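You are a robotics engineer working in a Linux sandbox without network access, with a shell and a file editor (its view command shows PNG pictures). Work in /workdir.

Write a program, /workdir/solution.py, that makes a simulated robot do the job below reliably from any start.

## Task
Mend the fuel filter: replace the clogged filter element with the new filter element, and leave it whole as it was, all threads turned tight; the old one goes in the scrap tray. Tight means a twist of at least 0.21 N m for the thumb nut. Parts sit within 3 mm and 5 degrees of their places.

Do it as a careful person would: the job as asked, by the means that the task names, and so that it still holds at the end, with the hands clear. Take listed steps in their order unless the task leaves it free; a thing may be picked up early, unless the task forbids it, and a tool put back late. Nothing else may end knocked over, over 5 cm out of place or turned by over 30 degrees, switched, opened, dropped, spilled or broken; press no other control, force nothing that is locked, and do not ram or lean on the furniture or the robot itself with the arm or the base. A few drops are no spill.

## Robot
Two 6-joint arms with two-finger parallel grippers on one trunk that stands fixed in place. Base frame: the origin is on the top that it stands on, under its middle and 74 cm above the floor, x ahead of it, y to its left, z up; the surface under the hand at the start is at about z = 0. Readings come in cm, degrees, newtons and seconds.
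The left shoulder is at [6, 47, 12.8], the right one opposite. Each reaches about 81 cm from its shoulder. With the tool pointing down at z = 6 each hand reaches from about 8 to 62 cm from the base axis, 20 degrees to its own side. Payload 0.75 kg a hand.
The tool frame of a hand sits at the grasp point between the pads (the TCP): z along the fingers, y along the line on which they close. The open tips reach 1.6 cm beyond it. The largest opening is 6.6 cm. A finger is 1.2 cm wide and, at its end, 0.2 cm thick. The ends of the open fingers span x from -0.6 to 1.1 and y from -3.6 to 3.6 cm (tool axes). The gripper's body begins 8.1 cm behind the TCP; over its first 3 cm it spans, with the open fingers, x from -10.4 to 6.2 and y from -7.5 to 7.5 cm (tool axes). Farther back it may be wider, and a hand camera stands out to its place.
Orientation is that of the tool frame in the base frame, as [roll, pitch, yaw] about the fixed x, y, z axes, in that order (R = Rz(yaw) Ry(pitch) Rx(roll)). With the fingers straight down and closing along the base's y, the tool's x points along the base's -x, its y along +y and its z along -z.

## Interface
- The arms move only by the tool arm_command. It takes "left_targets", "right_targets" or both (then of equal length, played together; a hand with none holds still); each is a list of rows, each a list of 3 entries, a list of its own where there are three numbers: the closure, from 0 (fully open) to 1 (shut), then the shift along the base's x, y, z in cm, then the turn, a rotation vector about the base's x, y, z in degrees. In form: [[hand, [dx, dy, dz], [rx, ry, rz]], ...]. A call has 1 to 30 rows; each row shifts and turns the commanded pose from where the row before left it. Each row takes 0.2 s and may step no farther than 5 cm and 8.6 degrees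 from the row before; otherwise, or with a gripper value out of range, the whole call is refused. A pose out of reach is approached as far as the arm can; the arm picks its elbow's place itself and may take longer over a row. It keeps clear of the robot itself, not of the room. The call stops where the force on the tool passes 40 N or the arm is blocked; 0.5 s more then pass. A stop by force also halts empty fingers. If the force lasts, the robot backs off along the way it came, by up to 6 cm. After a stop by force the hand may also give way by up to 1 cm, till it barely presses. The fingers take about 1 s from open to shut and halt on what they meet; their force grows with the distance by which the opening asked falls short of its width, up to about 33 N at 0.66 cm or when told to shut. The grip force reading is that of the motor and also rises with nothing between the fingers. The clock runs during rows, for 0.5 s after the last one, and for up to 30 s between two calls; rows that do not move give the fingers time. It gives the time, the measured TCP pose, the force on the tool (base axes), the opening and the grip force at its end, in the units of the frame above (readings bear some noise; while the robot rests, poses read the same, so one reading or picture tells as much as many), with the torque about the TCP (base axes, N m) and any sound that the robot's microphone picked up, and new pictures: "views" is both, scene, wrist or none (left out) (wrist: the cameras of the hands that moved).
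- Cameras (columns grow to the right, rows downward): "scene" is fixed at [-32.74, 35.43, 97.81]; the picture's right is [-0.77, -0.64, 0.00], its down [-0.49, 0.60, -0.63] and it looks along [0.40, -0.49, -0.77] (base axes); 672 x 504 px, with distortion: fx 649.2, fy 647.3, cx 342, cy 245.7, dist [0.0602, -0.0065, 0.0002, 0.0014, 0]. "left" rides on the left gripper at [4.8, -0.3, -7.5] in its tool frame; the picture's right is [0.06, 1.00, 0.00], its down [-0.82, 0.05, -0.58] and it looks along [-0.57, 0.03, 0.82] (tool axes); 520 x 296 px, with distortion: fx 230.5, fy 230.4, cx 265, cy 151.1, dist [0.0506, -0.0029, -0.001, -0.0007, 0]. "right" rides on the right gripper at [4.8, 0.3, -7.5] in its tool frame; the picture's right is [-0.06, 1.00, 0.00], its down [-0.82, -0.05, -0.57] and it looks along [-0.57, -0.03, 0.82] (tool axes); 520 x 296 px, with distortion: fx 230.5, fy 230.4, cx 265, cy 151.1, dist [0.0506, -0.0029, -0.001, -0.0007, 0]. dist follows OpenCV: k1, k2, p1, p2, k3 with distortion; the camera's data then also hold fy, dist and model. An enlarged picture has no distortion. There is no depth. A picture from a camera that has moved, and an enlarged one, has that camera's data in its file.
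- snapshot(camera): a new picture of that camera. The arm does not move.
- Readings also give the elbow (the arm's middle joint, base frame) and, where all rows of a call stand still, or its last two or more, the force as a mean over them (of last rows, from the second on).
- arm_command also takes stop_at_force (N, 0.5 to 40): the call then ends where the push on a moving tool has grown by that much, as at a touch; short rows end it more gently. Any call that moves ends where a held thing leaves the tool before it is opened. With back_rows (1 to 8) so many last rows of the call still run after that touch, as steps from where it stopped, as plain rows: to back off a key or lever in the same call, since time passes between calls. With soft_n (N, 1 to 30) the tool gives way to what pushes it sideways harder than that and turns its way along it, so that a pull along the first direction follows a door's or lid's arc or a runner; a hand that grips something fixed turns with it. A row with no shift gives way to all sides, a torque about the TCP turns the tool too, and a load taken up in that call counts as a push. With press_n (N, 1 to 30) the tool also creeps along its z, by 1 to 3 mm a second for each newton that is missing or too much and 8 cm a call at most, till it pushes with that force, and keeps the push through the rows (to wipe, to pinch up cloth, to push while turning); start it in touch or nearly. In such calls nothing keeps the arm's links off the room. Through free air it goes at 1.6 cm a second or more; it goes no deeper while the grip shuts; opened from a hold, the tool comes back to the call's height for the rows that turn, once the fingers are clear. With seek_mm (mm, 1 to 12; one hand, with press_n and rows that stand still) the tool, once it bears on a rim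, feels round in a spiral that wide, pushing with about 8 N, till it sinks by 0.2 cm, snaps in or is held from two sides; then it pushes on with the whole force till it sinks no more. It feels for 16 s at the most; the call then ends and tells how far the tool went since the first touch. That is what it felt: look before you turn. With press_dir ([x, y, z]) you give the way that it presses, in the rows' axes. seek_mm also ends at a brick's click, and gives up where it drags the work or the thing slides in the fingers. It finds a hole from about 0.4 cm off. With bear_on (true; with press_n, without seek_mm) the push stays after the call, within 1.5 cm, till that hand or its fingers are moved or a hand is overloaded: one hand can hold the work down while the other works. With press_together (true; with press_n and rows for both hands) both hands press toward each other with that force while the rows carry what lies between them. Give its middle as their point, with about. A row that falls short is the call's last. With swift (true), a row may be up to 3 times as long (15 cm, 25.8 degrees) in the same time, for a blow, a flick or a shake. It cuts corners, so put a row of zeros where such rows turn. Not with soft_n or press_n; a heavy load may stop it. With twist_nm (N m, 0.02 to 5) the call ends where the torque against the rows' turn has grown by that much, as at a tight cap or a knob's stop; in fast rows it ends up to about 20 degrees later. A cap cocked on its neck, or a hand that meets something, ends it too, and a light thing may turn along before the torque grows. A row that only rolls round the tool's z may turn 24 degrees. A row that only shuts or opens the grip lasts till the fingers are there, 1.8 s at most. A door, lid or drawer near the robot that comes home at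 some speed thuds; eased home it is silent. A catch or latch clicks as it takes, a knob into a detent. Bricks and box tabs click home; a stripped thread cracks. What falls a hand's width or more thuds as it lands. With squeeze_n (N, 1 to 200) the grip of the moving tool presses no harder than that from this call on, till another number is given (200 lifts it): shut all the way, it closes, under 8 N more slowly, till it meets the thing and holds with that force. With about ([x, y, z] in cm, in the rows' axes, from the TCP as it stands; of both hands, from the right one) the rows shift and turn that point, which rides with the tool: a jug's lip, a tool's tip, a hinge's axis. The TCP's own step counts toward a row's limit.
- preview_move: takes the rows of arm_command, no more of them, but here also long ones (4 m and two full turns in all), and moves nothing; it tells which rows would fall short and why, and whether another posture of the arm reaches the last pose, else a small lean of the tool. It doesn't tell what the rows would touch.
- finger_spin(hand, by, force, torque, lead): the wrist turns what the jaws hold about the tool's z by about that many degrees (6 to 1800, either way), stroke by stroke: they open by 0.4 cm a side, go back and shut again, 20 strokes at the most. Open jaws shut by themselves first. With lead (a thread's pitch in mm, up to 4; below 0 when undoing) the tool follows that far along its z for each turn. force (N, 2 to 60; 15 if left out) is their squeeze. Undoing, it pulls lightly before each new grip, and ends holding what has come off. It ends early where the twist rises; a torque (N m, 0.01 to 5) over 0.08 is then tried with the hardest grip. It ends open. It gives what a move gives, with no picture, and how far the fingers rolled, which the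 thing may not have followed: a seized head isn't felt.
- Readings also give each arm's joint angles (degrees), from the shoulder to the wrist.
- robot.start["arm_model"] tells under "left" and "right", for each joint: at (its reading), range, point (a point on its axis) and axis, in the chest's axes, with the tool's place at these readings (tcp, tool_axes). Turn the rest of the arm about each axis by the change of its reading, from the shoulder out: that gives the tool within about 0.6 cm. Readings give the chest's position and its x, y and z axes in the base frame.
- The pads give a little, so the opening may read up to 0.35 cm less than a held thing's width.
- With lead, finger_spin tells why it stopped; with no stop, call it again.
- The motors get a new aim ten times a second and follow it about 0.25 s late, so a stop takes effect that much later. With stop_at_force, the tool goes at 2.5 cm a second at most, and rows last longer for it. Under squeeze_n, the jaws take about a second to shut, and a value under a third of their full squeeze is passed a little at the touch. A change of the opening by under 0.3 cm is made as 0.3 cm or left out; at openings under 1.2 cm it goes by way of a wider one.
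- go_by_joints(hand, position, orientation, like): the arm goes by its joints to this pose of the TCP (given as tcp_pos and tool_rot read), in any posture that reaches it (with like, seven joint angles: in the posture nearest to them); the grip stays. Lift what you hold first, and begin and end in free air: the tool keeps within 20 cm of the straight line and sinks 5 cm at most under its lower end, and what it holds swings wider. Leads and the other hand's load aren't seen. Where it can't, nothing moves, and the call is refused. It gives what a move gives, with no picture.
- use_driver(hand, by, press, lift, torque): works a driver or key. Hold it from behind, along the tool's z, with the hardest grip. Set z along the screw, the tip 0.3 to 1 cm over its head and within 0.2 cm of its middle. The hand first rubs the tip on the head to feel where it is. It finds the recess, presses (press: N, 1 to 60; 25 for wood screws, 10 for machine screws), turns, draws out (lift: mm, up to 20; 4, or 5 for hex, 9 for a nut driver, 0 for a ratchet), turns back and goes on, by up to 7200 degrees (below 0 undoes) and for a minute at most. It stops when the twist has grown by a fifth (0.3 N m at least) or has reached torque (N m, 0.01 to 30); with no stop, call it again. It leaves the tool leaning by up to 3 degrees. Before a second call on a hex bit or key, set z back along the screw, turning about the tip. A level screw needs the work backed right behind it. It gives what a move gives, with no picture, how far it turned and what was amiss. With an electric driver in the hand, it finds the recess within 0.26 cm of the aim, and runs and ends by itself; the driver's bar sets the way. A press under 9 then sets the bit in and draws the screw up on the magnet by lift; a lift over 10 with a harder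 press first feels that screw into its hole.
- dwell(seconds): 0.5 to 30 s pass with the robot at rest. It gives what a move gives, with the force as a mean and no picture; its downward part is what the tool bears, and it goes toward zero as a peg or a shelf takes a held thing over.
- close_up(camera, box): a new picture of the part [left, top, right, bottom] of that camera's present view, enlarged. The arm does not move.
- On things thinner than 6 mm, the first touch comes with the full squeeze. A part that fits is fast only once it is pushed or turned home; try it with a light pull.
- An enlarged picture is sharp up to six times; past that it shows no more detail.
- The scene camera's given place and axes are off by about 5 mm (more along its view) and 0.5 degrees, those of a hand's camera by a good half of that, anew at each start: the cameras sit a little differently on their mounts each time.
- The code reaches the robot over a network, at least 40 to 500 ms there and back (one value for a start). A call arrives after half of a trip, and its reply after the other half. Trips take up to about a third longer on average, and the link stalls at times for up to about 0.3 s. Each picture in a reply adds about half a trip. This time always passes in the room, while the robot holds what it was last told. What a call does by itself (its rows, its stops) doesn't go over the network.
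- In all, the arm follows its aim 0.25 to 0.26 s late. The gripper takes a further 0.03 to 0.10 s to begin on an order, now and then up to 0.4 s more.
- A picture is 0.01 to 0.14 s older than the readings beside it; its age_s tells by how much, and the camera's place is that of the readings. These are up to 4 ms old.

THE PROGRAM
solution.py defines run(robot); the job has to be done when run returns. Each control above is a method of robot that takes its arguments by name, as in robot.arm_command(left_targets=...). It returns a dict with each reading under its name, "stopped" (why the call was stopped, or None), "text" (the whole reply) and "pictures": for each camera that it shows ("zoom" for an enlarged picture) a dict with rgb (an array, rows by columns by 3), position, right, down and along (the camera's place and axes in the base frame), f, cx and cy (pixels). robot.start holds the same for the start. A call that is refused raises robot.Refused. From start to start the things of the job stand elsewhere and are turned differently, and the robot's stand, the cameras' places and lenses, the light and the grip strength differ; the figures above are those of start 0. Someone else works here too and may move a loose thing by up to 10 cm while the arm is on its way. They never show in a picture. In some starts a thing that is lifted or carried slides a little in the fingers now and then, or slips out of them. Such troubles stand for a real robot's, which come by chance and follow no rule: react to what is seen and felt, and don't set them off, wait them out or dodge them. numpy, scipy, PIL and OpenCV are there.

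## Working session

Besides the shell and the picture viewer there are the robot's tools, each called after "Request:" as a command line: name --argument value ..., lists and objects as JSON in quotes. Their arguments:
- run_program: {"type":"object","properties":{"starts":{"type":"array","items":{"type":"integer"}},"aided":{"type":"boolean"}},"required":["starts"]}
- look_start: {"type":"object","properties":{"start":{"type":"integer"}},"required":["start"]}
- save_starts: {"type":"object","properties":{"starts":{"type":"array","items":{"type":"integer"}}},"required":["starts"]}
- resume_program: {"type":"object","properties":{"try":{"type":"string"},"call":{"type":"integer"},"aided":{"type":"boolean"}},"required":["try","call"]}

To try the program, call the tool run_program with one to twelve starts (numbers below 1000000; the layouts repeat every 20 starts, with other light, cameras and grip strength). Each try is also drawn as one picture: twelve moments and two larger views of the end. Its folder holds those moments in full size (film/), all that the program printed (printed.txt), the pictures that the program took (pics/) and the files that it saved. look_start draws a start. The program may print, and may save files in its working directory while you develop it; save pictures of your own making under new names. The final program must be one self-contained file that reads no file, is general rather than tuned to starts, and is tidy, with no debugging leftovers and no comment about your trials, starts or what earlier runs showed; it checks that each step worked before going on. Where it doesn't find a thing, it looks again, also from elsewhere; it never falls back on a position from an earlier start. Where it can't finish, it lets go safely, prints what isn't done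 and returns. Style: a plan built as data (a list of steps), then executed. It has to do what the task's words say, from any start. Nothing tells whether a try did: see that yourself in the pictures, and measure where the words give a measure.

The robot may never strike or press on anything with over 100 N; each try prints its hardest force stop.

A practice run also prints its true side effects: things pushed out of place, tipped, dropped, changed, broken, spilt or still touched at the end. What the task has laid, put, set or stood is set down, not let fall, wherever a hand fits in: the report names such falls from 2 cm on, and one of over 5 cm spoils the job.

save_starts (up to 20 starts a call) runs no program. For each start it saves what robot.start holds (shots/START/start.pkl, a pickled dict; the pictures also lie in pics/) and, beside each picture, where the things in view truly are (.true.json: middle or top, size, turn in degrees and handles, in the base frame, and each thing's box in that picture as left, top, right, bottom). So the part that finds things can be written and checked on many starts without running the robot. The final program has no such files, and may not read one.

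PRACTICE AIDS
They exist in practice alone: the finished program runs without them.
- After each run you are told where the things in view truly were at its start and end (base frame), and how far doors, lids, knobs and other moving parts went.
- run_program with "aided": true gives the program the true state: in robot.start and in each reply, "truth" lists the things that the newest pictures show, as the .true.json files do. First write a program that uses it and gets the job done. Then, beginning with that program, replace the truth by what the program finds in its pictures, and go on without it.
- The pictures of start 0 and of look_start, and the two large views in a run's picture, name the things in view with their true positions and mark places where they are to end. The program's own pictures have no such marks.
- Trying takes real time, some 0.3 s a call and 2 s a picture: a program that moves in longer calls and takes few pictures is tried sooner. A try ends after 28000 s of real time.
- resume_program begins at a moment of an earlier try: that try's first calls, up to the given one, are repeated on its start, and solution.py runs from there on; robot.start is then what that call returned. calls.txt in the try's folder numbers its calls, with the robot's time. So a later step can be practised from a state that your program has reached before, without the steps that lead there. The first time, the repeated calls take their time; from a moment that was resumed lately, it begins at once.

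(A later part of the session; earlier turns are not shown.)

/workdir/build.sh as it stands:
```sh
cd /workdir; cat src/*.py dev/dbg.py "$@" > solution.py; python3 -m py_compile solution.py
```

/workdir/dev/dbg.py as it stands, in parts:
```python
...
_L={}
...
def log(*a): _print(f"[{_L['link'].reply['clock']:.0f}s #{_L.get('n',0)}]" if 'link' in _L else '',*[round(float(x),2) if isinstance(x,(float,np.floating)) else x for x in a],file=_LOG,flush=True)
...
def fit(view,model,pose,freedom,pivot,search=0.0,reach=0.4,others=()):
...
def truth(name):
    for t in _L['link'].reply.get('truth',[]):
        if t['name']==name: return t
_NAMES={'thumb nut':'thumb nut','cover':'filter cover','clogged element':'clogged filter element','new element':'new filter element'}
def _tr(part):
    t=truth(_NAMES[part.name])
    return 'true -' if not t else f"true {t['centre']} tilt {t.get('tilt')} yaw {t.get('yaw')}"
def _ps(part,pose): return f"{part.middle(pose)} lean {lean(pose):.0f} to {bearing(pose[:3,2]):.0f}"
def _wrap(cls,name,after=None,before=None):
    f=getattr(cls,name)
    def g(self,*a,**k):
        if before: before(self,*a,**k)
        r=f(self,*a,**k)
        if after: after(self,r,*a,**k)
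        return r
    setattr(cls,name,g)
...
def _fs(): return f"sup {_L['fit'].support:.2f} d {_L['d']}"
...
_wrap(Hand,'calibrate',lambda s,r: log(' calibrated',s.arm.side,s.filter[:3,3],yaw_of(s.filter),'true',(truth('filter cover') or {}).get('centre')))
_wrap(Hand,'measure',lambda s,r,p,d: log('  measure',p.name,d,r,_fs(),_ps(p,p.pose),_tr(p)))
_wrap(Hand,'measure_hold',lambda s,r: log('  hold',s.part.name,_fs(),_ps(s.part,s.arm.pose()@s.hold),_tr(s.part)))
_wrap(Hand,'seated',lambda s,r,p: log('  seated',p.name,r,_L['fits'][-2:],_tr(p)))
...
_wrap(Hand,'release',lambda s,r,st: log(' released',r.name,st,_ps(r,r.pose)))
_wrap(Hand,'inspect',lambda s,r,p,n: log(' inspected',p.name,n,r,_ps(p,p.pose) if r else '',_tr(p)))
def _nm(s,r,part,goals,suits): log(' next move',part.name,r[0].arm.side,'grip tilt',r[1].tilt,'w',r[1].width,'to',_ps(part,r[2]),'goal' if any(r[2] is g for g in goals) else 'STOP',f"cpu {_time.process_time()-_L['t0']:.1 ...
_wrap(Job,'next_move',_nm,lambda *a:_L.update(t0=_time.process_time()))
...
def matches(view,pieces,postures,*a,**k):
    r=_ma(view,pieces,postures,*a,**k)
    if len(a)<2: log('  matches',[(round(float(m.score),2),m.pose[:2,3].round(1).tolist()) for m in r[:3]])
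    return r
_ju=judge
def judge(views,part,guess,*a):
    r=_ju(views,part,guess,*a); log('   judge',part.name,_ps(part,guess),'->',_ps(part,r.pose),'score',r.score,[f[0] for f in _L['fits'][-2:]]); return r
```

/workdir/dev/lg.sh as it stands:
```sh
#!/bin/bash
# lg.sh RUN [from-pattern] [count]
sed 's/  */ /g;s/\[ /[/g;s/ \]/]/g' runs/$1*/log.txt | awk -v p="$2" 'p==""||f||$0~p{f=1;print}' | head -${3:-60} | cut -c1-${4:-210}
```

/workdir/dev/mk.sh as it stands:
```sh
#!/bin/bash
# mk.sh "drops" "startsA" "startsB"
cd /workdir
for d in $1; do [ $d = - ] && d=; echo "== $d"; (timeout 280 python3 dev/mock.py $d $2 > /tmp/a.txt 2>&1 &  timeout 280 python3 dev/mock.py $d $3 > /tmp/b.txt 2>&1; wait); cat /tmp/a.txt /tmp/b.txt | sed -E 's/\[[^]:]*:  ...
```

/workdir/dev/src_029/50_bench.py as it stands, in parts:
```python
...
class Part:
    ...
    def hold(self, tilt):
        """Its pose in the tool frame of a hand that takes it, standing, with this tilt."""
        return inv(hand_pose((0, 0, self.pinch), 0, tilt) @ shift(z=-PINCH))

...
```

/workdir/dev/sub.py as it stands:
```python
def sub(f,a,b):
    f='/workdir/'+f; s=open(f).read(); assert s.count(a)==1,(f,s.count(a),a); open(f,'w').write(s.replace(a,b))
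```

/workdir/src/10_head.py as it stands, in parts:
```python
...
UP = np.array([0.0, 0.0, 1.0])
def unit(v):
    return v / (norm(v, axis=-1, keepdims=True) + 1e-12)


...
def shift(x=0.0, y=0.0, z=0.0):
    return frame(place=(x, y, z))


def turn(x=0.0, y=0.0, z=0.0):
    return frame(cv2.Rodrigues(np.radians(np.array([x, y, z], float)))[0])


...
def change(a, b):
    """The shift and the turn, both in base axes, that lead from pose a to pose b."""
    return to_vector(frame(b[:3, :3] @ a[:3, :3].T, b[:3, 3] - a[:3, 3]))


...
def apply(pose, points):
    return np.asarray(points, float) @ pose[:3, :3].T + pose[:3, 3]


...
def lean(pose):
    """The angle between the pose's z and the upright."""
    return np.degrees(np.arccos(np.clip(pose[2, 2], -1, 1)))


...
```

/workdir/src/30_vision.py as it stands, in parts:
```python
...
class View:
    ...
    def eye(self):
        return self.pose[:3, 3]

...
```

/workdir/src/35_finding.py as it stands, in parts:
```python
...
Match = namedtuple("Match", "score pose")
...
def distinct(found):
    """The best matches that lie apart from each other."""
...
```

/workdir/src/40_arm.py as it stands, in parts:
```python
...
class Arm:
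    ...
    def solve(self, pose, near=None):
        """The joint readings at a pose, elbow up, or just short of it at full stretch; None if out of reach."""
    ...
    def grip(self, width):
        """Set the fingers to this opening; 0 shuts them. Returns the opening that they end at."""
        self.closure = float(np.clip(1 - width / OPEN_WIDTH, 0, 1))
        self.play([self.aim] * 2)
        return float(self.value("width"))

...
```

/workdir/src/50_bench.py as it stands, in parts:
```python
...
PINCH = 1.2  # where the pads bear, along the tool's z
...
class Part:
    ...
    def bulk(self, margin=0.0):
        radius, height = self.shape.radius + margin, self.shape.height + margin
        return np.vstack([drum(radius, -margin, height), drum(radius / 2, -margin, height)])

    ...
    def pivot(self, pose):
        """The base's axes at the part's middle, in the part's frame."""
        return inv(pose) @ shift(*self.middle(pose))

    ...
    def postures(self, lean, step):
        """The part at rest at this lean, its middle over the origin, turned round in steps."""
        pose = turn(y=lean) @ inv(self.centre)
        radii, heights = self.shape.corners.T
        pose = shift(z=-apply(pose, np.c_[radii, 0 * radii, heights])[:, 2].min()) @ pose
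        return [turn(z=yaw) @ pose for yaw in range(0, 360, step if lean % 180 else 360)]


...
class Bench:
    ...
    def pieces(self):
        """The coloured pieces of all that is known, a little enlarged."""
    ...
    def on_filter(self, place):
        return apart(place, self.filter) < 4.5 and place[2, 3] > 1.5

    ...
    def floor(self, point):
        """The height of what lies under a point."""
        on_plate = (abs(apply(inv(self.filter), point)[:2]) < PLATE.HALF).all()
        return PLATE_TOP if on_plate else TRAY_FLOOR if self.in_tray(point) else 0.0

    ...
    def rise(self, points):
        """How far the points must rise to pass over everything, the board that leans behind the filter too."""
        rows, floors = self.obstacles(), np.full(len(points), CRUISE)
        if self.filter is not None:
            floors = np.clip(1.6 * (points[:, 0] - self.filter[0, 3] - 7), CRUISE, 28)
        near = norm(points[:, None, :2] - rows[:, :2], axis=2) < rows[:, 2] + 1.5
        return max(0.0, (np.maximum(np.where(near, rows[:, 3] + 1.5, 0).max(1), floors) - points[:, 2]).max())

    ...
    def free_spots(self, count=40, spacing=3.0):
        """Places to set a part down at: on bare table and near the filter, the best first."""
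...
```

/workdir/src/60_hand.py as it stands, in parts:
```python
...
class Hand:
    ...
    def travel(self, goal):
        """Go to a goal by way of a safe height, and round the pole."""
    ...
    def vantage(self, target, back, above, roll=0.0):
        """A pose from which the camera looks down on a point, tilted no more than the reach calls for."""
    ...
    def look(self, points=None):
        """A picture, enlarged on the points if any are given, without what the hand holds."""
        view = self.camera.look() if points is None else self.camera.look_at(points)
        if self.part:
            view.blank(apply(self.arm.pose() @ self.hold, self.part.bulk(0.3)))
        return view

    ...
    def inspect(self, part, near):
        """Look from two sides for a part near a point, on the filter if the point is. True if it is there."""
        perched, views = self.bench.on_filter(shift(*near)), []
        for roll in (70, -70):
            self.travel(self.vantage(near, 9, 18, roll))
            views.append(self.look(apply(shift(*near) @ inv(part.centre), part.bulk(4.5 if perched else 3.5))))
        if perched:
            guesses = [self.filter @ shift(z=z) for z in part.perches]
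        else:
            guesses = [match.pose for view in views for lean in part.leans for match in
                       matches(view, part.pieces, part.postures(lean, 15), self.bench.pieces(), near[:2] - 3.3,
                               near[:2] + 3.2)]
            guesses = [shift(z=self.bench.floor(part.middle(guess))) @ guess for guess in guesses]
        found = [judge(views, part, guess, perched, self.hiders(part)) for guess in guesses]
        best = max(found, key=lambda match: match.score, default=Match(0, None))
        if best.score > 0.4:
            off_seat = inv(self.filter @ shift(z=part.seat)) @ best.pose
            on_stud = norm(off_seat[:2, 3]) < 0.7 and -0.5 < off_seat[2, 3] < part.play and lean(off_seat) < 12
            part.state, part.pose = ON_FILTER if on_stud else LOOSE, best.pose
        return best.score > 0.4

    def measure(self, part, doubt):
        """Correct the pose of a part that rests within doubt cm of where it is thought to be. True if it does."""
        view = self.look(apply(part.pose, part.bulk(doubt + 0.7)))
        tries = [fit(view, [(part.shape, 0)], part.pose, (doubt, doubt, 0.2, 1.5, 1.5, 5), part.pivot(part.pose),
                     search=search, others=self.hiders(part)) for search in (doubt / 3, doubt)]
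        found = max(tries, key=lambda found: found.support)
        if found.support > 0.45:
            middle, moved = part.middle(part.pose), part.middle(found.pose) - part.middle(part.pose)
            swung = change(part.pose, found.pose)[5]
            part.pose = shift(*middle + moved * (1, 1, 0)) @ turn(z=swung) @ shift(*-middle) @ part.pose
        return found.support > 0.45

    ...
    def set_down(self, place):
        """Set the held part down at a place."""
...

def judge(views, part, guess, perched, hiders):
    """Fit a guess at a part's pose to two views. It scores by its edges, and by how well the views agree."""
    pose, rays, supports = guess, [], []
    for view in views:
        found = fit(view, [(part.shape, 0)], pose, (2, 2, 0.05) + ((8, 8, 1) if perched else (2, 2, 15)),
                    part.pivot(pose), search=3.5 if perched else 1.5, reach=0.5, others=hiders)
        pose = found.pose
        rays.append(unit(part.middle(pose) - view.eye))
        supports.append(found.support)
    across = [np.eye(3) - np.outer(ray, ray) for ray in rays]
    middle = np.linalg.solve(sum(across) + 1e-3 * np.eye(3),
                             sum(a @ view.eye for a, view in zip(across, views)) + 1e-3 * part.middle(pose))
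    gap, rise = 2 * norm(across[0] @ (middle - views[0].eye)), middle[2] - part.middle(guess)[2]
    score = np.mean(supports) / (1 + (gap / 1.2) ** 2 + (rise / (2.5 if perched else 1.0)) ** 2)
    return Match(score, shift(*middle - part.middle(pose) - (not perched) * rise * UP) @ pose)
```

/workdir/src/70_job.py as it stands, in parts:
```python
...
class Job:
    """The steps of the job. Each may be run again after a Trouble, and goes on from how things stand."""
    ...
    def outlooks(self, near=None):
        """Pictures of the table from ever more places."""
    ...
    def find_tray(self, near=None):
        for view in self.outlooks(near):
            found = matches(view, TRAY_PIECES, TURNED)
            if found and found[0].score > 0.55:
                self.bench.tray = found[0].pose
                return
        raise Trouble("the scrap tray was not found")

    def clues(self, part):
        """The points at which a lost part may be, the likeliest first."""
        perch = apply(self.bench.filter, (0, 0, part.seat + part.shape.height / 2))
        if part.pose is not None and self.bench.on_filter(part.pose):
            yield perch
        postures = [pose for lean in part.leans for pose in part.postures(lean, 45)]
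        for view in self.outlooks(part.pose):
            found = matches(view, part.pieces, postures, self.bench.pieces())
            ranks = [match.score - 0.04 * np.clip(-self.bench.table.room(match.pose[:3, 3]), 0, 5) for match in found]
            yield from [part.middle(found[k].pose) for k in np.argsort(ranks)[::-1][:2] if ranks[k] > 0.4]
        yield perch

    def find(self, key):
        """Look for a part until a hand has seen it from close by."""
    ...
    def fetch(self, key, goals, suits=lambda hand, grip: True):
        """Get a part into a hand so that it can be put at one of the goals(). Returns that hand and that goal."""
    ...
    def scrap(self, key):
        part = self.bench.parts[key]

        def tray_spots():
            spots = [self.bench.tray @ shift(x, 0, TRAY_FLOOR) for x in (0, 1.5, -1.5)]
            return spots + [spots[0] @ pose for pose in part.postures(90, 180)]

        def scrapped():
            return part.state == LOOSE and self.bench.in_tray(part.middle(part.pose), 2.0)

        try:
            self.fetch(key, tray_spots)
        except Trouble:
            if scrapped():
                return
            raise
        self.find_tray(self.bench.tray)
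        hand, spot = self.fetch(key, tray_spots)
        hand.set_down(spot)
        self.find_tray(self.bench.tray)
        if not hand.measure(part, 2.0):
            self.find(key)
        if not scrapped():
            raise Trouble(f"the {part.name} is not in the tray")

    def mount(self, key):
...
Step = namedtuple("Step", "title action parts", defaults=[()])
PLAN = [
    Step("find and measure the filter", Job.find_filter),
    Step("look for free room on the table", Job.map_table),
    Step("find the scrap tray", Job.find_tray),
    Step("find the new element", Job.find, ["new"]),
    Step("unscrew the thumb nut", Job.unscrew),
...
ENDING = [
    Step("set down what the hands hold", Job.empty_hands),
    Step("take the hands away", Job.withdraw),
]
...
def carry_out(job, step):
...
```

```bash
cd /workdir; grep -h -E "TRUTH moved|PRINT|STOPPED|TEXT|SOUND|inspected" runs/033_start{44,100,106,108}/log.txt | grep -v "tilt 0$" | sed 's/  */ /g' | cut -c1-190; echo; dev/lg.sh 033_start103 "slipped" 45 230
```

```text
[85s #30] inspected new element [ 19.2 -11.1 4.1] True [ 18.89 -10.54 4.1 ] lean 0 to 144 true [19.2, -10.4, 4.1] tilt 0 yaw -13.0
[252s #110] STOPPED arm_command stopped in row 19 (left hand): the held thing left the tool; the commanded pose is now the measured one
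[254s #111] PRINT set the thumb nut aside: the thumb nut slipped out of the fingers
[270s #117] inspected thumb nut [13.5 4.8 1.61] True [13.38 4.52 0.9 ] lean 1 to -74 true [13.6, 4.8, 0.9] tilt 0 yaw -95.0
[300s #136] STOPPED arm_command stopped in row 6 (left hand): the held thing left the tool; the commanded pose is now the measured one
[302s #137] PRINT set the thumb nut aside: the thumb nut slipped out of the fingers
[318s #143] inspected thumb nut [13.5 5.4 1.61] True [13.33 4.97 0.9 ] lean 1 to -79 true [13.5, 5.2, 0.9] tilt 0 yaw -90.0
[556s #287] STOPPED arm_command stopped in row 11 (left hand): the held thing left the tool; the commanded pose is now the measured one
[558s #288] PRINT put the new element in: the new element slipped out of the fingers
[572s #294] inspected new element [ 18.3 -10.5 4.1] True [ 18.34 -10.26 4.1 ] lean 0 to 147 true [18.6, -10.1, 4.1] tilt 0 yaw -9.0
[1083s #615] PRINT Done: the filter is whole and tight with the new element, and the old one is in the scrap tray.
[86s #32] inspected new element [ 12.3 -23.1 4.1] True [ 12.42 -23.32 4.1 ] lean 0 to -143 true [12.9, -23.5, 4.1] tilt 0 yaw -125.0
[432s #237] STOPPED arm_command stopped in row 7 (right hand): the held thing left the tool; the commanded pose is now the measured one
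[434s #238] PRINT put the new element in: the new element slipped out of the fingers
[450s #244] inspected new element [ 12.3 -22.8 4.1] True [ 12.16 -23.02 4.1 ] lean 0 to -131 true [12.6, -23.2, 4.1] tilt 0 yaw -119.0
[836s #495] PRINT Done: the filter is whole and tight with the new element, and the old one is in the scrap tray.
[105s #43] inspected new element [ 27. -13.2 4.1] True [ 26.06 -13.35 4.1 ] lean 0 to -105 true [26.2, -13.5, 4.1] tilt 0 yaw 47.0
[513s #300] PRINT put the cover on: the cover is not where it was
[529s #306] inspected cover [15. 24. 2.9] True [15.16 23.82 2.9 ] lean 0 to -25 true [14.9, 24.1, 2.9] tilt 0 yaw -100.0
[838s #512] PRINT Done: the filter is whole and tight with the new element, and the old one is in the scrap tray.
[82s #31] inspected new element [ 21.3 -24. 4.1] True [ 21. -24.2 4.1] lean 0 to -94 true [21.5, -24.3, 4.1] tilt 0 yaw 32.0
[555s #332] PRINT start the thumb nut on its thread: the thumb nut is not where it was
[572s #339] inspected thumb nut [ 2.1 -27.9 1.61] True [ 2.17 -28.01 0.9 ] lean 1 to 109 true [2.8, -28.1, 0.9] tilt 0 yaw -78.0
[805s #474] PRINT Done: the filter is whole and tight with the new element, and the old one is in the scrap tray.

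[219s #113] PRINT set the thumb nut aside: the thumb nut slipped out of the fingers
[223s #114] travel right [20.65 -28.33 22.] tilt 0 j6 2 err [0.1 -0.03 0.1 -0.03 -0.05 0.32]
[223s #115] TRUTH moved thumb nut [27. -15. 13.5] -> [43.9 -48.7 1.6] tilt 90
[223s #115] matches [(0.91, [43.2, -41.1]), (0.89, [45.9, -7.8]), (0.87, [55.2, -11.1])]
[227s #116] travel right [34.66 -6.2 18.8] tilt 10 j6 83 err [0.15 -0.02 -0.03 -0.05 -0.12 0.1]
[233s #118] travel right [46.65 -18.13 27.28] tilt 10 j6 -77 err [-0.03 -0.01 -0.26 -0.43 0.33 0.01]
[233s #119] judge thumb nut [43.2 -9.6 1.61] lean 90 to -165 -> [42.48 -9.32 1.61] lean 90 to -178 score 0.04 [0.0, 0.24]
[233s #119] inspected thumb nut [45. -7.8 1.61] False true [43.9, -48.7, 1.6] tilt 90 yaw 21.0
[245s #121] travel right [38.84 -33.23 18.9] tilt 0 j6 86 err [0.1 -0.07 0.04 -0.39 -0.2 0.04]
[251s #123] travel right [41.48 -49.93 19.46] tilt 0 j6 -81 err [0.16 -0.16 -0.02 -0.05 0.26 -0.11]
[251s #124] inspected thumb nut [43.2 -41.1 0.9] False true [43.9, -48.7, 1.6] tilt 90 yaw 21.0
[255s #125] travel right [28.02 -46.99 32.] tilt 0 j6 3 err [-0.09 -0.07 0.25 -0.18 -0.15 0.06]
[255s #126] matches [(0.95, [41.1, -46.8]), (0.85, [61.8, -51.0]), (0.75, [44.4, -17.7])]
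[259s #127] travel right [38.44 -37.81 19.61] tilt 0 j6 87 err [0.09 -0.04 -0.28 -0.36 0.07 0.19]
[265s #129] travel right [38.81 -54.72 19.61] tilt 0 j6 -82 err [-0.28 -0.06 -0.16 0.02 0.88 -0.03]
[265s #130] judge thumb nut [38.4 -46.8 0.9] lean 0 to 0 -> [37.04 -46.81 0.9] lean 0 to 168 score 0.07 [0.19, 0.05]
[265s #130] judge thumb nut [38.7 -46.8 1.61] lean 90 to -165 -> [38.11 -45.36 1.61] lean 91 to 180 score 0.03 [0.24, 0.05]
[265s #130] judge thumb nut [39. -42.9 0.9] lean 180 to 0 -> [38.85 -41.34 0.9] lean 180 to -111 score 0.09 [0.15, 0.12]
[265s #130] judge thumb nut [44.1 -49.2 0.9] lean 0 to 0 -> [43.93 -49.58 0.9] lean 1 to -14 score 0.07 [0.05, 0.24]
[265s #130] judge thumb nut [44.1 -49.2 1.61] lean 90 to 120 -> [44.11 -49.05 1.61] lean 89 to 112 score 0.21 [0.08, 0.36]
[265s #130] judge thumb nut [44.1 -48.6 0.9] lean 180 to 0 -> [44.44 -48.19 0.9] lean 179 to -124 score 0.1 [0.12, 0.22]
[265s #130] inspected thumb nut [41.7 -46.2 1.61] False true [43.9, -48.7, 1.6] tilt 90 yaw 21.0
[272s #131] travel right [53.88 -41.41 30.56] tilt 20 j6 84 err [-0.07 -0.11 -0.09 -0. 0.35 -0.12]
[278s #133] travel right [52.86 -58.3 29.76] tilt 20 j6 -79 err [-0. -0.18 -0.46 0.04 0.84 -0.09]
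[278s #134] inspected thumb nut [62.4 -50.4 1.61] False true [43.9, -48.7, 1.6] tilt 90 yaw 21.0
[285s #135] travel left [10.15 23.38 31.] tilt 0 j6 0 err [0.09 -0.3 0.01 0.4 0.15 -0.06]
[285s #136] matches [(0.52, [43.5, -45.0]), (0.39, [55.2, -31.5]), (0.34, [28.2, -11.7])]
[288s #137] travel left [21.41 28.63 31.] tilt 0 j6 0 err [0. 0.06 0.07 0.02 -0.13 -0.06]
[288s #138] matches [(0.72, [43.2, -46.8]), (0.58, [43.2, -19.5]), (0.29, [43.5, -52.2])]
[294s #139] travel left [-2.23 24.46 31.] tilt 0 j6 0 err [-0.05 0.04 -0.02 -0.04 0.11 -0.28]
[294s #140] matches [(0.45, [45.3, -51.3])]
[304s #142] travel left [27.98 47.01 32.] tilt 0 j6 0 err [-0.2 -0.05 0.11 -0.18 0.32 0.11]
[310s #143] travel right [43.62 -41.99 22.87] tilt 0 j6 85 err [-0.15 -0.12 -0.18 -0.43 0.5 0.18]
[316s #145] travel right [42.05 -58.84 20.19] tilt 0 j6 -80 err [0.05 -0.21 -0.13 -0.17 0.56 -0.09]
[316s #146] judge thumb nut [43.8 -48.9 0.9] lean 0 to 0 -> [44.21 -48.73 0.9] lean 0 to 67 score 0.08 [0.02, 0.29]
[316s #146] judge thumb nut [43.8 -48.9 1.61] lean 90 to -75 -> [43.93 -49.45 1.61] lean 91 to -69 score 0.26 [0.07, 0.86]
[316s #146] judge thumb nut [43.8 -48.6 0.9] lean 180 to 0 -> [44.07 -48.5 0.9] lean 180 to -118 score 0.16 [0.07, 0.26]
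[316s #146] inspected thumb nut [45.9 -50.7 1.61] False true [43.9, -48.7, 1.6] tilt 90 yaw 21.0
[319s #147] travel left [28.53 38.8 31.] tilt 0 j6 0 err [0.3 -0.19 0.21 0.06 -0.03 -0.04]
[319s #148] matches [(0.22, [25.5, -6.0]), (0.22, [23.7, -2.1]), (0.21, [23.4, 3.0])]
[323s #149] travel left [28.53 55.22 31.] tilt 0 j6 0 err [-0.17 0.02 0.22 0.19 -0.24 0.19]
[323s #150] matches []
[326s #151] travel left [27.98 47.01 32.] tilt 0 j6 0 err [-0.21 0.07 0.21 -0.02 -0.18 0.17]
[334s #153] travel right [10.19 -23.35 31.] tilt 0 j6 3 err [-0.15 -0.01 0.13 -0.05 0.11 -0.02]
[334s #154] matches [(0.42, [52.8, -23.7]), (0.35, [54.3, -12.9]), (0.31, [39.6, -29.4])]
```

View /workdir/runs/033_start103/film.png

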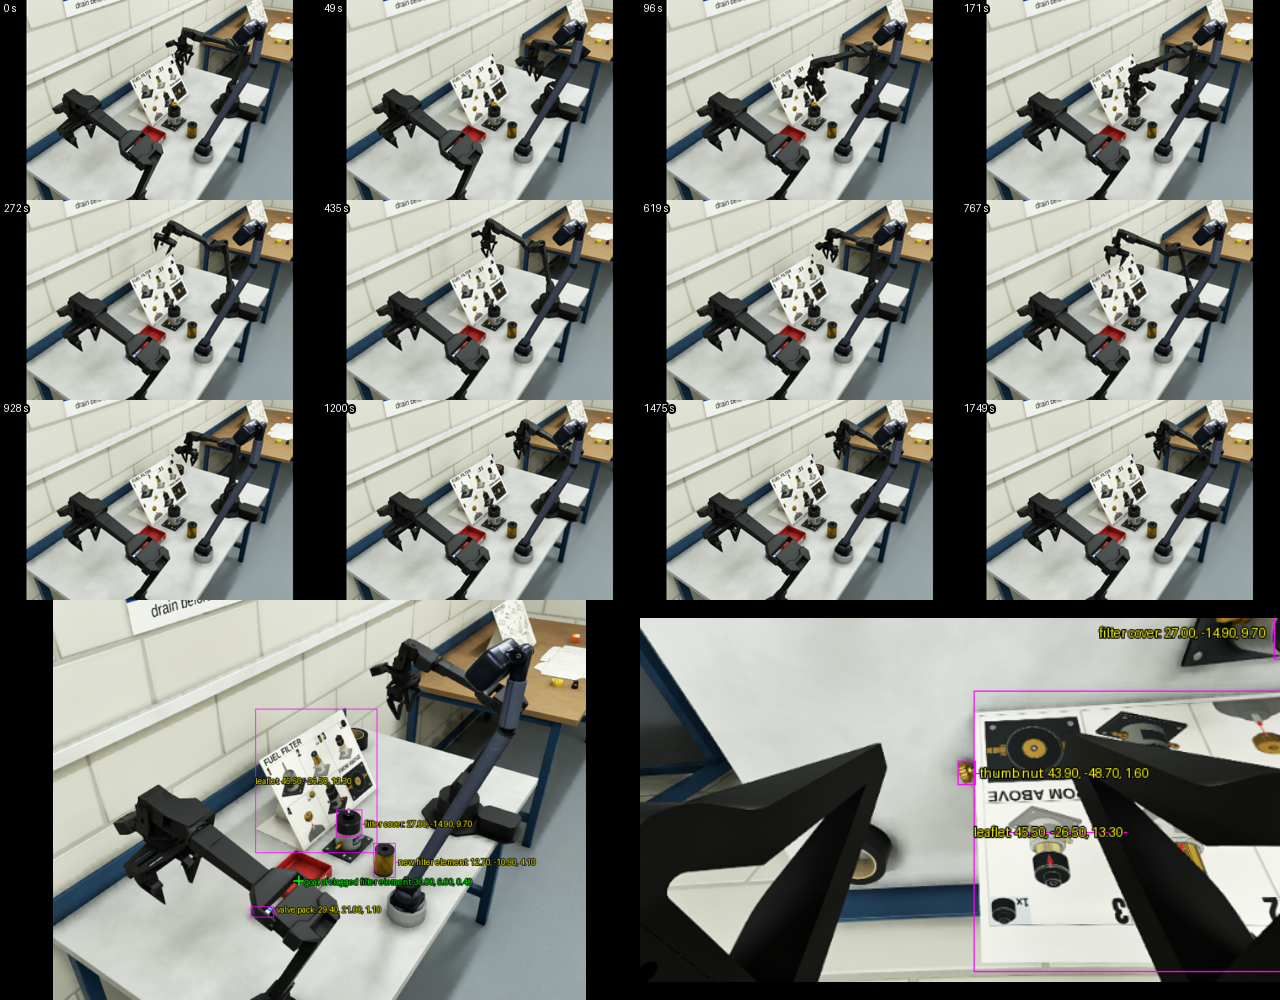

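```bash
cd /workdir; for n in "thumb nut" cover "new element"; do echo "$n"; grep -h "measure $n 0.6" runs/033*/log.txt | sed 's/.*True//;s/\[ */[/g;s/  */ /g' | cut -c1-44 | head -9 | paste - - - ; grep -h "hold $n" runs/033*/log.txt | sed 's/.*sup/sup/;s/\[ */[/g;s/  */ /g' | cut -c1-46 | head -12 | paste - - -; done; grep -h "advance" runs/033_start10[0-2]/log.txt | sed 's/.*advance//;s/  */ /g' | awk '{print $2}' | tr '\n' ' '; echo; dev/lg.sh 033_start100 "put the clogged" 22 200
```

```text
thumb nut
 sup 0.87 d [-0.01 0.05 -0.11 -0.5 -0.43 0. 	 sup 0.85 d [0.06 -0.13 -0.01 0.48 0.68 -0. 	 sup 0.81 d [0.04 -0.05 -0.05 -0.22 -0.11 -0
 sup 0.79 d [0. 0. -0.01 0.02 0.04 0. ] [13.	 sup 0.85 d [0.05 0.05 0.01 -0.32 0.19 -0. ]	 sup 0.82 d [0.02 -0.06 -0.05 0.22 0.17 0. ]
 sup 0.85 d [-0.09 0.04 0.02 -0.43 -0.15 0. 	 sup 0.87 d [0.02 -0. -0.01 -0.16 0.32 -0.06	 sup 0.83 d [0.03 0. -0.04 -0.36 0.23 0. ] [
sup 0.40 d [-0.05 0.13 -0.03 0.47 0.18 -0.01] 	sup 0.90 d [0.14 0.13 -0.11 -6.86 6.49 0.07] [	sup 0.83 d [-0.01 0. 0.02 -8.99 -1.19 0.01] [1
sup 0.91 d [-0. -0.04 -0.15 8.87 -1.36 0.06] [	sup 0.76 d [0.12 -0.25 0.28 -8.98 -4.28 -0.18]	sup 0.95 d [-0.05 -0.24 -0.07 9.02 -1.48 0.01]
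sup 0.73 d [0.02 -0.05 0.35 -9.86 -1.65 -0.13]	sup 0.93 d [-0.03 -0.09 -0.01 9.51 -1.54 0.01]	sup 0.93 d [-0. -0.01 0.04 10.36 -1.71 0.02] [
sup 0.68 d [0.11 0.13 0.12 6.24 -4.94 -0.11] [	sup 0.95 d [0.04 0.03 0.11 -5.83 7.78 -0.06] [	sup 0.77 d [0.06 -0.1 0. -7.98 -4.18 0.02] [15
cover
 sup 0.77 d [0.05 0.01 0.13 0.1 -0.12 -0. ] 	 sup 0.81 d [0.02 -0.01 0.05 0.13 -0.01 0.92	 sup 0.80 d [-0.03 -0.03 0.13 0.16 0.05 0.72
 sup 0.80 d [0. -0.05 0.1 0.01 0.06 0.88] [1	 sup 0.80 d [0.01 -0.03 -0.05 -0.31 -0.22 -0	 sup 0.81 d [0.02 -0.01 0.11 0.08 -0.14 0.93
 sup 0.70 d [-0.04 0.01 -0.16 -0.61 0.17 0.3	 sup 0.77 d [0.03 -0. 0.06 0.12 0.18 -0. ] [	 sup 0.83 d [-0.01 0.04 0.01 -0.09 0.04 -0.4
sup 0.22 d [0.2 0.41 0.44 -0.09 0.11 -0.07] [2	sup 0.72 d [0.01 0.1 0.19 8.31 -0.98 -0.09] [1	sup 0.71 d [0.02 -0.13 0.15 -7.81 -1.76 -0. ] 
sup 0.37 d [0.31 -0.54 0.24 4.53 1.61 -0.41] [	sup 0.72 d [0.04 -0.13 0.23 -9.81 -2.44 0.04] 	sup 0.29 d [0.28 -0.46 0.31 1.7 0.42 -0.33] [2
sup 0.25 d [0.16 -0.43 0.44 -3.71 -1.18 0.05] 	sup 0.27 d [0.31 -0.63 0.36 2.14 0.44 -0.44] [	sup 0.55 d [0. 0.02 -0.28 4.49 0.73 -0.07] [3.
sup 0.61 d [0.03 0.07 -0.16 4.66 -1.22 -0.06] 	sup 0.23 d [0.12 -0.35 0.43 -3.57 -0.93 0.08] 	sup 0.43 d [-0.02 0.05 -0.13 -1.78 -0.56 0.21]
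new element
 sup 0.81 d [0.04 0.02 0.18 -0.22 0.06 -0.01	 sup 0.77 d [0.04 0.02 0.17 -0.23 -0.09 -0.0	 sup 0.85 d [0.05 -0.01 0.28 0.1 0.04 0.01] 
 sup 0.87 d [-0.04 0.01 0.19 -0.16 -0.14 -0.	 sup 0.87 d [0. 0.06 0.18 -0.09 -0.03 -0. ] 	 sup 0.86 d [0.04 0. 0.1 -0.18 -0.31 -0.01] 
 sup 0.77 d [-0.03 -0.04 0.14 -0.15 -0.19 -0	 sup 0.74 d [-0.09 0.03 0.08 0.15 -0.43 -0. 	 sup 0.86 d [-0. -0.01 0.16 -0.18 0.02 0. ] 
sup 0.30 d [-0.07 -0.07 0.4 6.21 -0.74 -0.04] 	sup 0.86 d [-0.01 0.05 0.41 11.31 -4.48 -0.06]	sup 0.89 d [0.04 0.06 0.05 11.15 -4.22 -0.03] 
sup 0.90 d [-0.05 0.1 -0.14 -10.3 -5.25 -0.05]	sup 0.87 d [-0.03 0.02 0.25 11.38 -3.99 0.04] 	sup 0.86 d [-0.02 0.04 0.14 11.12 -4.5 0.05] [
sup 0.30 d [0.06 0.34 0.83 8.06 -1.35 -0.04] [	sup 0.70 d [0.01 0.07 0.21 11.5 -1.81 0.03] [1	sup 0.52 d [0.06 0.12 0.15 7.97 -5.21 0.06] [2
sup 0.83 d [0.06 0.11 0.29 9.9 -6.98 0.07] [26	sup 0.38 d [0.04 -0.08 -0.09 -9.7 -4.93 0.01] 	sup 0.15 d [0.21 -0.46 -0.21 -2.76 -1.2 0.04] 
None -0.1 None 0.1 None 0.38 None None 0.06 None 0.01 None 0.02 None -0.06 None 0.03 None 0.22 None 0.19 None 0.04 None -0.07 None -0.01 None 0.12 None 0.14 None 0.17 None 0.05 None -0.01 
[304s #156] ===== put the clogged element in the scrap tray
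[304s #156] next move clogged element right grip tilt 20 w 5.3 to [14.7 9.9 4.5] lean 0 to 0 goal cpu 1.6
[310s #158] travel right [11.17 -12.25 15.62] tilt 20 j6 -4 err [-0.11 0.03 0.02 -0.22 0.23 -0.1]
[320s #164] settle [0.08 -0.06 -0.24 -0.21 -0.03 -0.12] F [-0.9 0.3 0.4]
[330s #174] advance -> None n 10 end [-0.09 -0.04 -0.05] Fz [1, 1, 1, 1, 1, 1, 1, 1, 1, 1] Fxy [-0.4 -0.2]
[334s #179] settle [0.08 0.17 0.19 0.52 -0.14 0.15] F [1.3 -1.1 0.8]
[336s #180] closed clogged element 5.25 33.4
[347s #182] travel right [13.23 1.51 22.] tilt 0 j6 -4 err [-0.06 -0.05 0.09 0.1 -0.01 -0.31]
[347s #183] TRUTH moved filter cover [24.7 -14.1 5.9] -> [24.3 -13.8 2.9] tilt 0
[347s #183] matches []
[356s #185] travel right [28.02 -47.01 32.] tilt 0 j6 -5 err [-0.12 -0.13 0.18 0.14 -0.1 -0.03]
[356s #186] matches [(0.9, [14.7, 11.4]), (0.55, [14.7, 7.2]), (0.37, [8.4, 11.4])]
[356s #186] tray [14.7 11.4 0.] 90.0 [[15.0, 11.0, 0.4], -90.0]
[356s #186] next move clogged element right grip tilt 20 w 5.3 to [14.7 9.9 4.5] lean 0 to 0 goal cpu 1.3
[370s #188] travel right [14.44 9.58 14.27] tilt 20 j6 32 err [-0.19 -0.06 0.4 0.32 -0.2 0.29]
[373s #190] hold clogged element sup 0.65 d [0.02 0.01 -0.06 5.87 -4.87 0.06] [14.41 9.52 10.49] lean 1 to 109 true [14.9, 9.5, 10.5] tilt 1 yaw -116.0
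[379s #195] settle [0.04 0.12 0.2 0.25 -0.07 -0.05] F [0.3 0.6 -1.9]
[392s #208] advance -> 0.38 n 13 end [0.04 0.14 0.38] Fz [0, -2, -1, 0, 0, 0, 1, 0, -1, 0, 1, 5, 9] Fxy [-1. -2.9]
[394s #210] released clogged element 1 [14.77 10.12 4.9] lean 1 to -129
[400s #212] travel right [13.23 1.51 22.] tilt 0 j6 -4 err [-0.02 0.08 0.36 0.28 0.07 -0.33]
[400s #213] TRUTH moved clogged filter element [14.9 9.5 10.5] -> [15.1 10. 4.5] tilt 0
[400s #213] matches [(0.6, [14.7, 10.8]), (0.29, [8.4, 11.7]), (0.29, [12.9, 7.2])]
```

```bash
cd /workdir; cat > /tmp/e.py <<'EOF'
exec(open('/workdir/dev/sub.py').read())
f='src/60_hand.py'
s=open('/workdir/'+f).read()
a=s.index('        """Look from two sides for a part'); b=s.index('        found = [judge(')
s=s[:a]+'''        """Look from three sides for a part near a point, on the filter if the point is. True if it is there."""
        perched, views = self.bench.on_filter(shift(*near)), []
        for roll in (80, 0, -80):
            self.travel(self.vantage(near, 9, 18, roll))
            views.append(self.look(apply(shift(*near) @ inv(part.centre), part.bulk(4.5 if perched else 4))))
        if perched:
            guesses = [self.filter @ shift(z=z) for z in part.perches]
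        else:
            seen = [match for view in views for match in matches(view, part.pieces, part.rests(45),
                                                                 self.bench.pieces(), near[:2] - 3.3, near[:2] + 3.2)]
            middles = [part.middle(match.pose) for match in distinct(seen)[:2]]
            guesses = [shift(*middle[:2], self.bench.floor(middle)) @ posture
                       for middle in middles for posture in part.rests(20)]
'''+s[b:]
a=s.index('def judge(')
s=s[:a]+'''def judge(views, part, guess, perched, hiders):
    """Fit a guess at a part's pose to each view. It scores by the edges in the best two, and by how they agree."""
    freedom, search = ((2, 2, 0.05, 8, 8, 1), 3.5) if perched else ((2, 2, 0.05, 2, 2, 15), 2.0)
    fits = [(fit(view, [(part.shape, 0)], guess, freedom, part.pivot(guess), search, 0.6, hiders), view.eye)
            for view in views]
    fits = sorted(fits, key=lambda pair: -pair[0].support * min(pair[0].count, 30))[:2]
    pose, eyes = fits[0][0].pose, [eye for _, eye in fits]
    across = [np.eye(3) - np.outer(ray, ray) for ray in (unit(part.middle(found.pose) - eye) for found, eye in fits)]
    middle = np.linalg.solve(sum(across) + 1e-3 * np.eye(3),
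                             sum(a @ eye for a, eye in zip(across, eyes)) + 1e-3 * part.middle(pose))
    gap, rise = 2 * norm(across[0] @ (middle - eyes[0])), middle[2] - part.middle(guess)[2]
    support = np.mean([found.support for found, _ in fits])
    score = support / (1 + (gap / 1.2) ** 2 + (rise / (2.5 if perched else 1.2)) ** 2)
    return Match(score, shift(*middle - part.middle(pose) - (not perched) * rise * UP) @ pose)


'''
open('/workdir/'+f,'w').write(s)
sub(f,'''            middle, moved = part.middle(part.pose), part.middle(found.pose) - part.middle(part.pose)
            swung = change(part.pose, found.pose)[5]
            part.pose = shift(*middle + moved * (1, 1, 0)) @ turn(z=swung) @ shift(*-middle) @ part.pose
''','''            swung = turn(z=change(part.pose, found.pose)[5])
            part.pose = shift(*part.middle(found.pose)) @ swung @ shift(*-part.middle(part.pose)) @ part.pose
''')
f='src/50_bench.py'
sub(f,'''        return [turn(z=yaw) @ pose for yaw in range(0, 360, step if lean % 180 else 360)]
''','''        return [turn(z=yaw) @ pose for yaw in range(0, 180 if self.reversible else 360, step if lean % 180 else 360)]

    def rests(self, step):
        return [pose for lean in self.leans for pose in self.postures(lean, step)]
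''')
sub(f,'1.6 * (points[:, 0] - self.filter[0, 3] - 7)','1.6 * (points[:, 0] - self.filter[0, 3] - 5)')
f='src/70_job.py'
sub(f,'''        postures = [pose for lean in part.leans for pose in part.postures(lean, 45)]
        for view in self.outlooks(part.pose):
            found = matches(view, part.pieces, postures, self.bench.pieces())
''','''        for view in self.outlooks(part.pose):
            found = matches(view, part.pieces, part.rests(45), self.bench.pieces())
''')
sub(f,'''            return spots + [spots[0] @ pose for pose in part.postures(90, 180)]
''','''            return spots + [spots[0] @ pose for pose in part.postures(90, 90)]
''')
sub(f,'''        try:
            self.fetch(key, tray_spots)
        except Trouble:
            if scrapped():
                return
            raise
        self.find_tray(self.bench.tray)
        hand, spot = self.fetch(key, tray_spots)
        hand.set_down(spot)
''','''        self.find_tray(self.bench.tray)
        try:
            hand, spot = self.fetch(key, tray_spots)
        except Trouble:
            if scrapped():
                return
            raise
        hand.set_down(spot)
''')
f='dev/dbg.py'
sub(f,'''log('  hold',s.part.name,_fs(),''','''log('  hold',s.part.name,[f[0] for f in _L['fits'][-3:]],'d',change(s.grip.hold@inv(s.grip.hold)@shift(z=PINCH),s.hold@inv(s.grip.hold)@shift(z=PINCH)),''')
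sub(f,'''log('  measure',p.name,d,r,_fs(),''','''log('  measure',p.name,d,r,max(_L['fits'][-2:]),''')
s=open('/workdir/'+f).read()
a=s.index('_ju=judge')
s=s[:a]+'''_ju=judge
def judge(views,part,guess,*a):
    _L['nosave']=True; r=_ju(views,part,guess,*a); _L['nosave']=False; _L.setdefault('ju',[]).append((r.score,guess,r.pose,[f[0] for f in _L['fits'][-3:]],(views,part,guess,*a))); return r
def _ins(s,r,p,n):
    J=sorted(_L.pop('ju',[]),key=lambda j:-j[0]); shown=[]
    for j in J:
        if len(shown)<3 and all(lean(inv(j[2])@o)>30 for o in shown):
            shown.append(j[2]); log('   judge',_ps(p,j[2]),'score',j[0],j[3])
    if J: _ju(*J[0][4])
    if J: _pickle.dump(dict(views=[(v.n,v.pose,np.packbits(v.blind>0)) for v in J[0][4][0]],part=p.name,near=n,perched=J[0][4][3],filter=s.filter,truth=truth(_NAMES[p.name]),known=s.bench.pieces(),best=J[0][2]),open(f"inspect_{_L['n']}.pkl",'wb'))
    log(' inspected',p.name,n,r,_ps(p,p.pose) if r else '',_tr(p))
_wrap(Hand,'inspect',_ins)
'''
s=s.replace('''_wrap(Hand,'inspect',lambda s,r,p,n: log(' inspected',p.name,n,r,_ps(p,p.pose) if r else '',_tr(p)))\n''','')
open('/workdir/'+f,'w').write(s)
EOF
python3 /tmp/e.py
cat > dev/stage.py <<'EOF'
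def _lay(job,key,lean_):
    part=job.bench.parts[key]
    def goals():
        return [spot@p for spot in job.bench.free_spots(4,9) for p in part.postures(lean_,60)]
    hand,spot=job.fetch(key,goals); hand.set_down(spot); job.find(key)
def _try(title,action,*parts):
    return Step(title,action,parts)
_P={s.title:s for s in PLAN}
STAGE=PLAN[:8]+[_try('lay nut 90',_lay,'nut',90),_try('lay nut 180',_lay,'nut',180),_try('nut back',Job.set_aside,'nut'),
  _try('lay cover 90',_lay,'cover',90),_try('lay cover 180',_lay,'cover',180),_try('cover back',Job.set_aside,'cover'),
  _try('lay new 90',_lay,'new',90),_try('new back',Job.set_aside,'new')]
ATTEMPTS=3
def run(robot):
    job=Job(robot)
    for step in STAGE:
        if not carry_out(job,step): carry_out(job,ENDING[0])
    carry_out(job,ENDING[1])
EOF
dev/mk.sh "- new:90" "0" "2"; ./build.sh dev/stage.py
```

```text
== 
0 687s leaflet 9.0 pole 0.0 cpu 8 calr (0,-21) r0 (26,-20) r20 (15,10) r0 r0 r0
2 744s leaflet 9.0 pole 0.0 cpu 9 call calr (15,16) l0 (14,2) l0 (30,28) r20 l0 l0
== new:90
0 888s leaflet -4.5 pole 0.9 cpu 16 calr (0,-21) r0 (26,-20) r20 (15,10) DROP(29,-22,30) r80 (3,-34)L90 r60 (-8,-16) r0 r0 r0
2 866s leaflet 9.0 pole 0.0 cpu 13 call calr (15,16) l0 (14,2) l0 (30,28) DROP(17,-4,33) r-50 (9,-15) r20 l0 l0
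```

Request:
run_program --starts '[109,104]' --aided true

```text
start 109: the program ran to its end; ended at 1456 s after 834 calls; force stops 0; side effects: none; picture: runs/034_start109/film.png
truly, at the start (base frame, cm): new filter element middle [16.3, -24.6, 4.1], turned 92.0 degrees; filter cover middle [27.0, -15.0, 9.7], turned -90.0 degrees; thumb nut middle [27.0, -15.0, 13.5], turned -90.0 degrees; scrap top [30.0, 6.0, 0.4], turned -90.0 degrees; leaflet middle [53.7, -14.4, 13.3], turned -93.0 degrees; valve pack middle [29.4, 21.0, 1.1], turned 180.0 degrees; duct tape middle [59.0, -70.0, 2.4], turned -30.0 degrees
truly, at the end (base frame, cm): new filter element middle [15.0, -14.8, 4.1], turned 79.0 degrees; filter cover middle [15.0, -4.5, 2.9], turned 21.0 degrees; thumb nut middle [31.4, -29.8, 0.9], turned -160.0 degrees; clogged filter element middle [30.4, 4.5, 4.5], turned -82.0 degrees; scrap top [30.0, 6.0, 0.4], turned -90.0 degrees; valve pack middle [29.4, 21.0, 1.1], turned 180.0 degrees
lay nut 180: the thumb nut is not where it was
lay nut 180: the thumb nut is not where it was
lay nut 180: the thumb nut is not where it was

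start 104: the program ran to its end; ended at 1659 s after 937 calls; force stops 0; side effects: none; picture: runs/034_start104/film.png
truly, at the start (base frame, cm): new filter element middle [19.2, -10.4, 4.1], turned -13.0 degrees; filter cover middle [27.0, 5.0, 9.7], turned -90.0 degrees; thumb nut middle [27.0, 5.0, 13.5], turned -90.0 degrees; scrap top [30.0, 26.0, 0.4], turned -90.0 degrees; scrap tray middle [30.0, 26.0, 1.8], turned -90.0 degrees; leaflet middle [50.0, -3.0, 13.3], turned -92.0 degrees; valve pack middle [29.4, 41.0, 1.1], turned 180.0 degrees
truly, at the end (base frame, cm): new filter element middle [15.3, 7.4, 4.1], turned 160.0 degrees; filter cover middle [13.6, 19.9, 2.9], turned 169.0 degrees; thumb nut middle [37.8, -5.8, 0.9], turned -73.0 degrees; clogged filter element middle [30.3, 27.1, 4.5], turned -65.0 degrees; valve pack middle [29.4, 41.0, 1.1], turned 180.0 degrees; scrap tray middle [30.1, 26.0, 1.8], turned -90.0 degrees; duct tape middle [59.0, -50.0, 2.4], turned -30.0 degrees
nut back: the right arm was stopped
nut back: the thumb nut slipped out of the fingers
nut back: the thumb nut slipped out of the fingers
cover back: the cover slipped out of the fingers
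```

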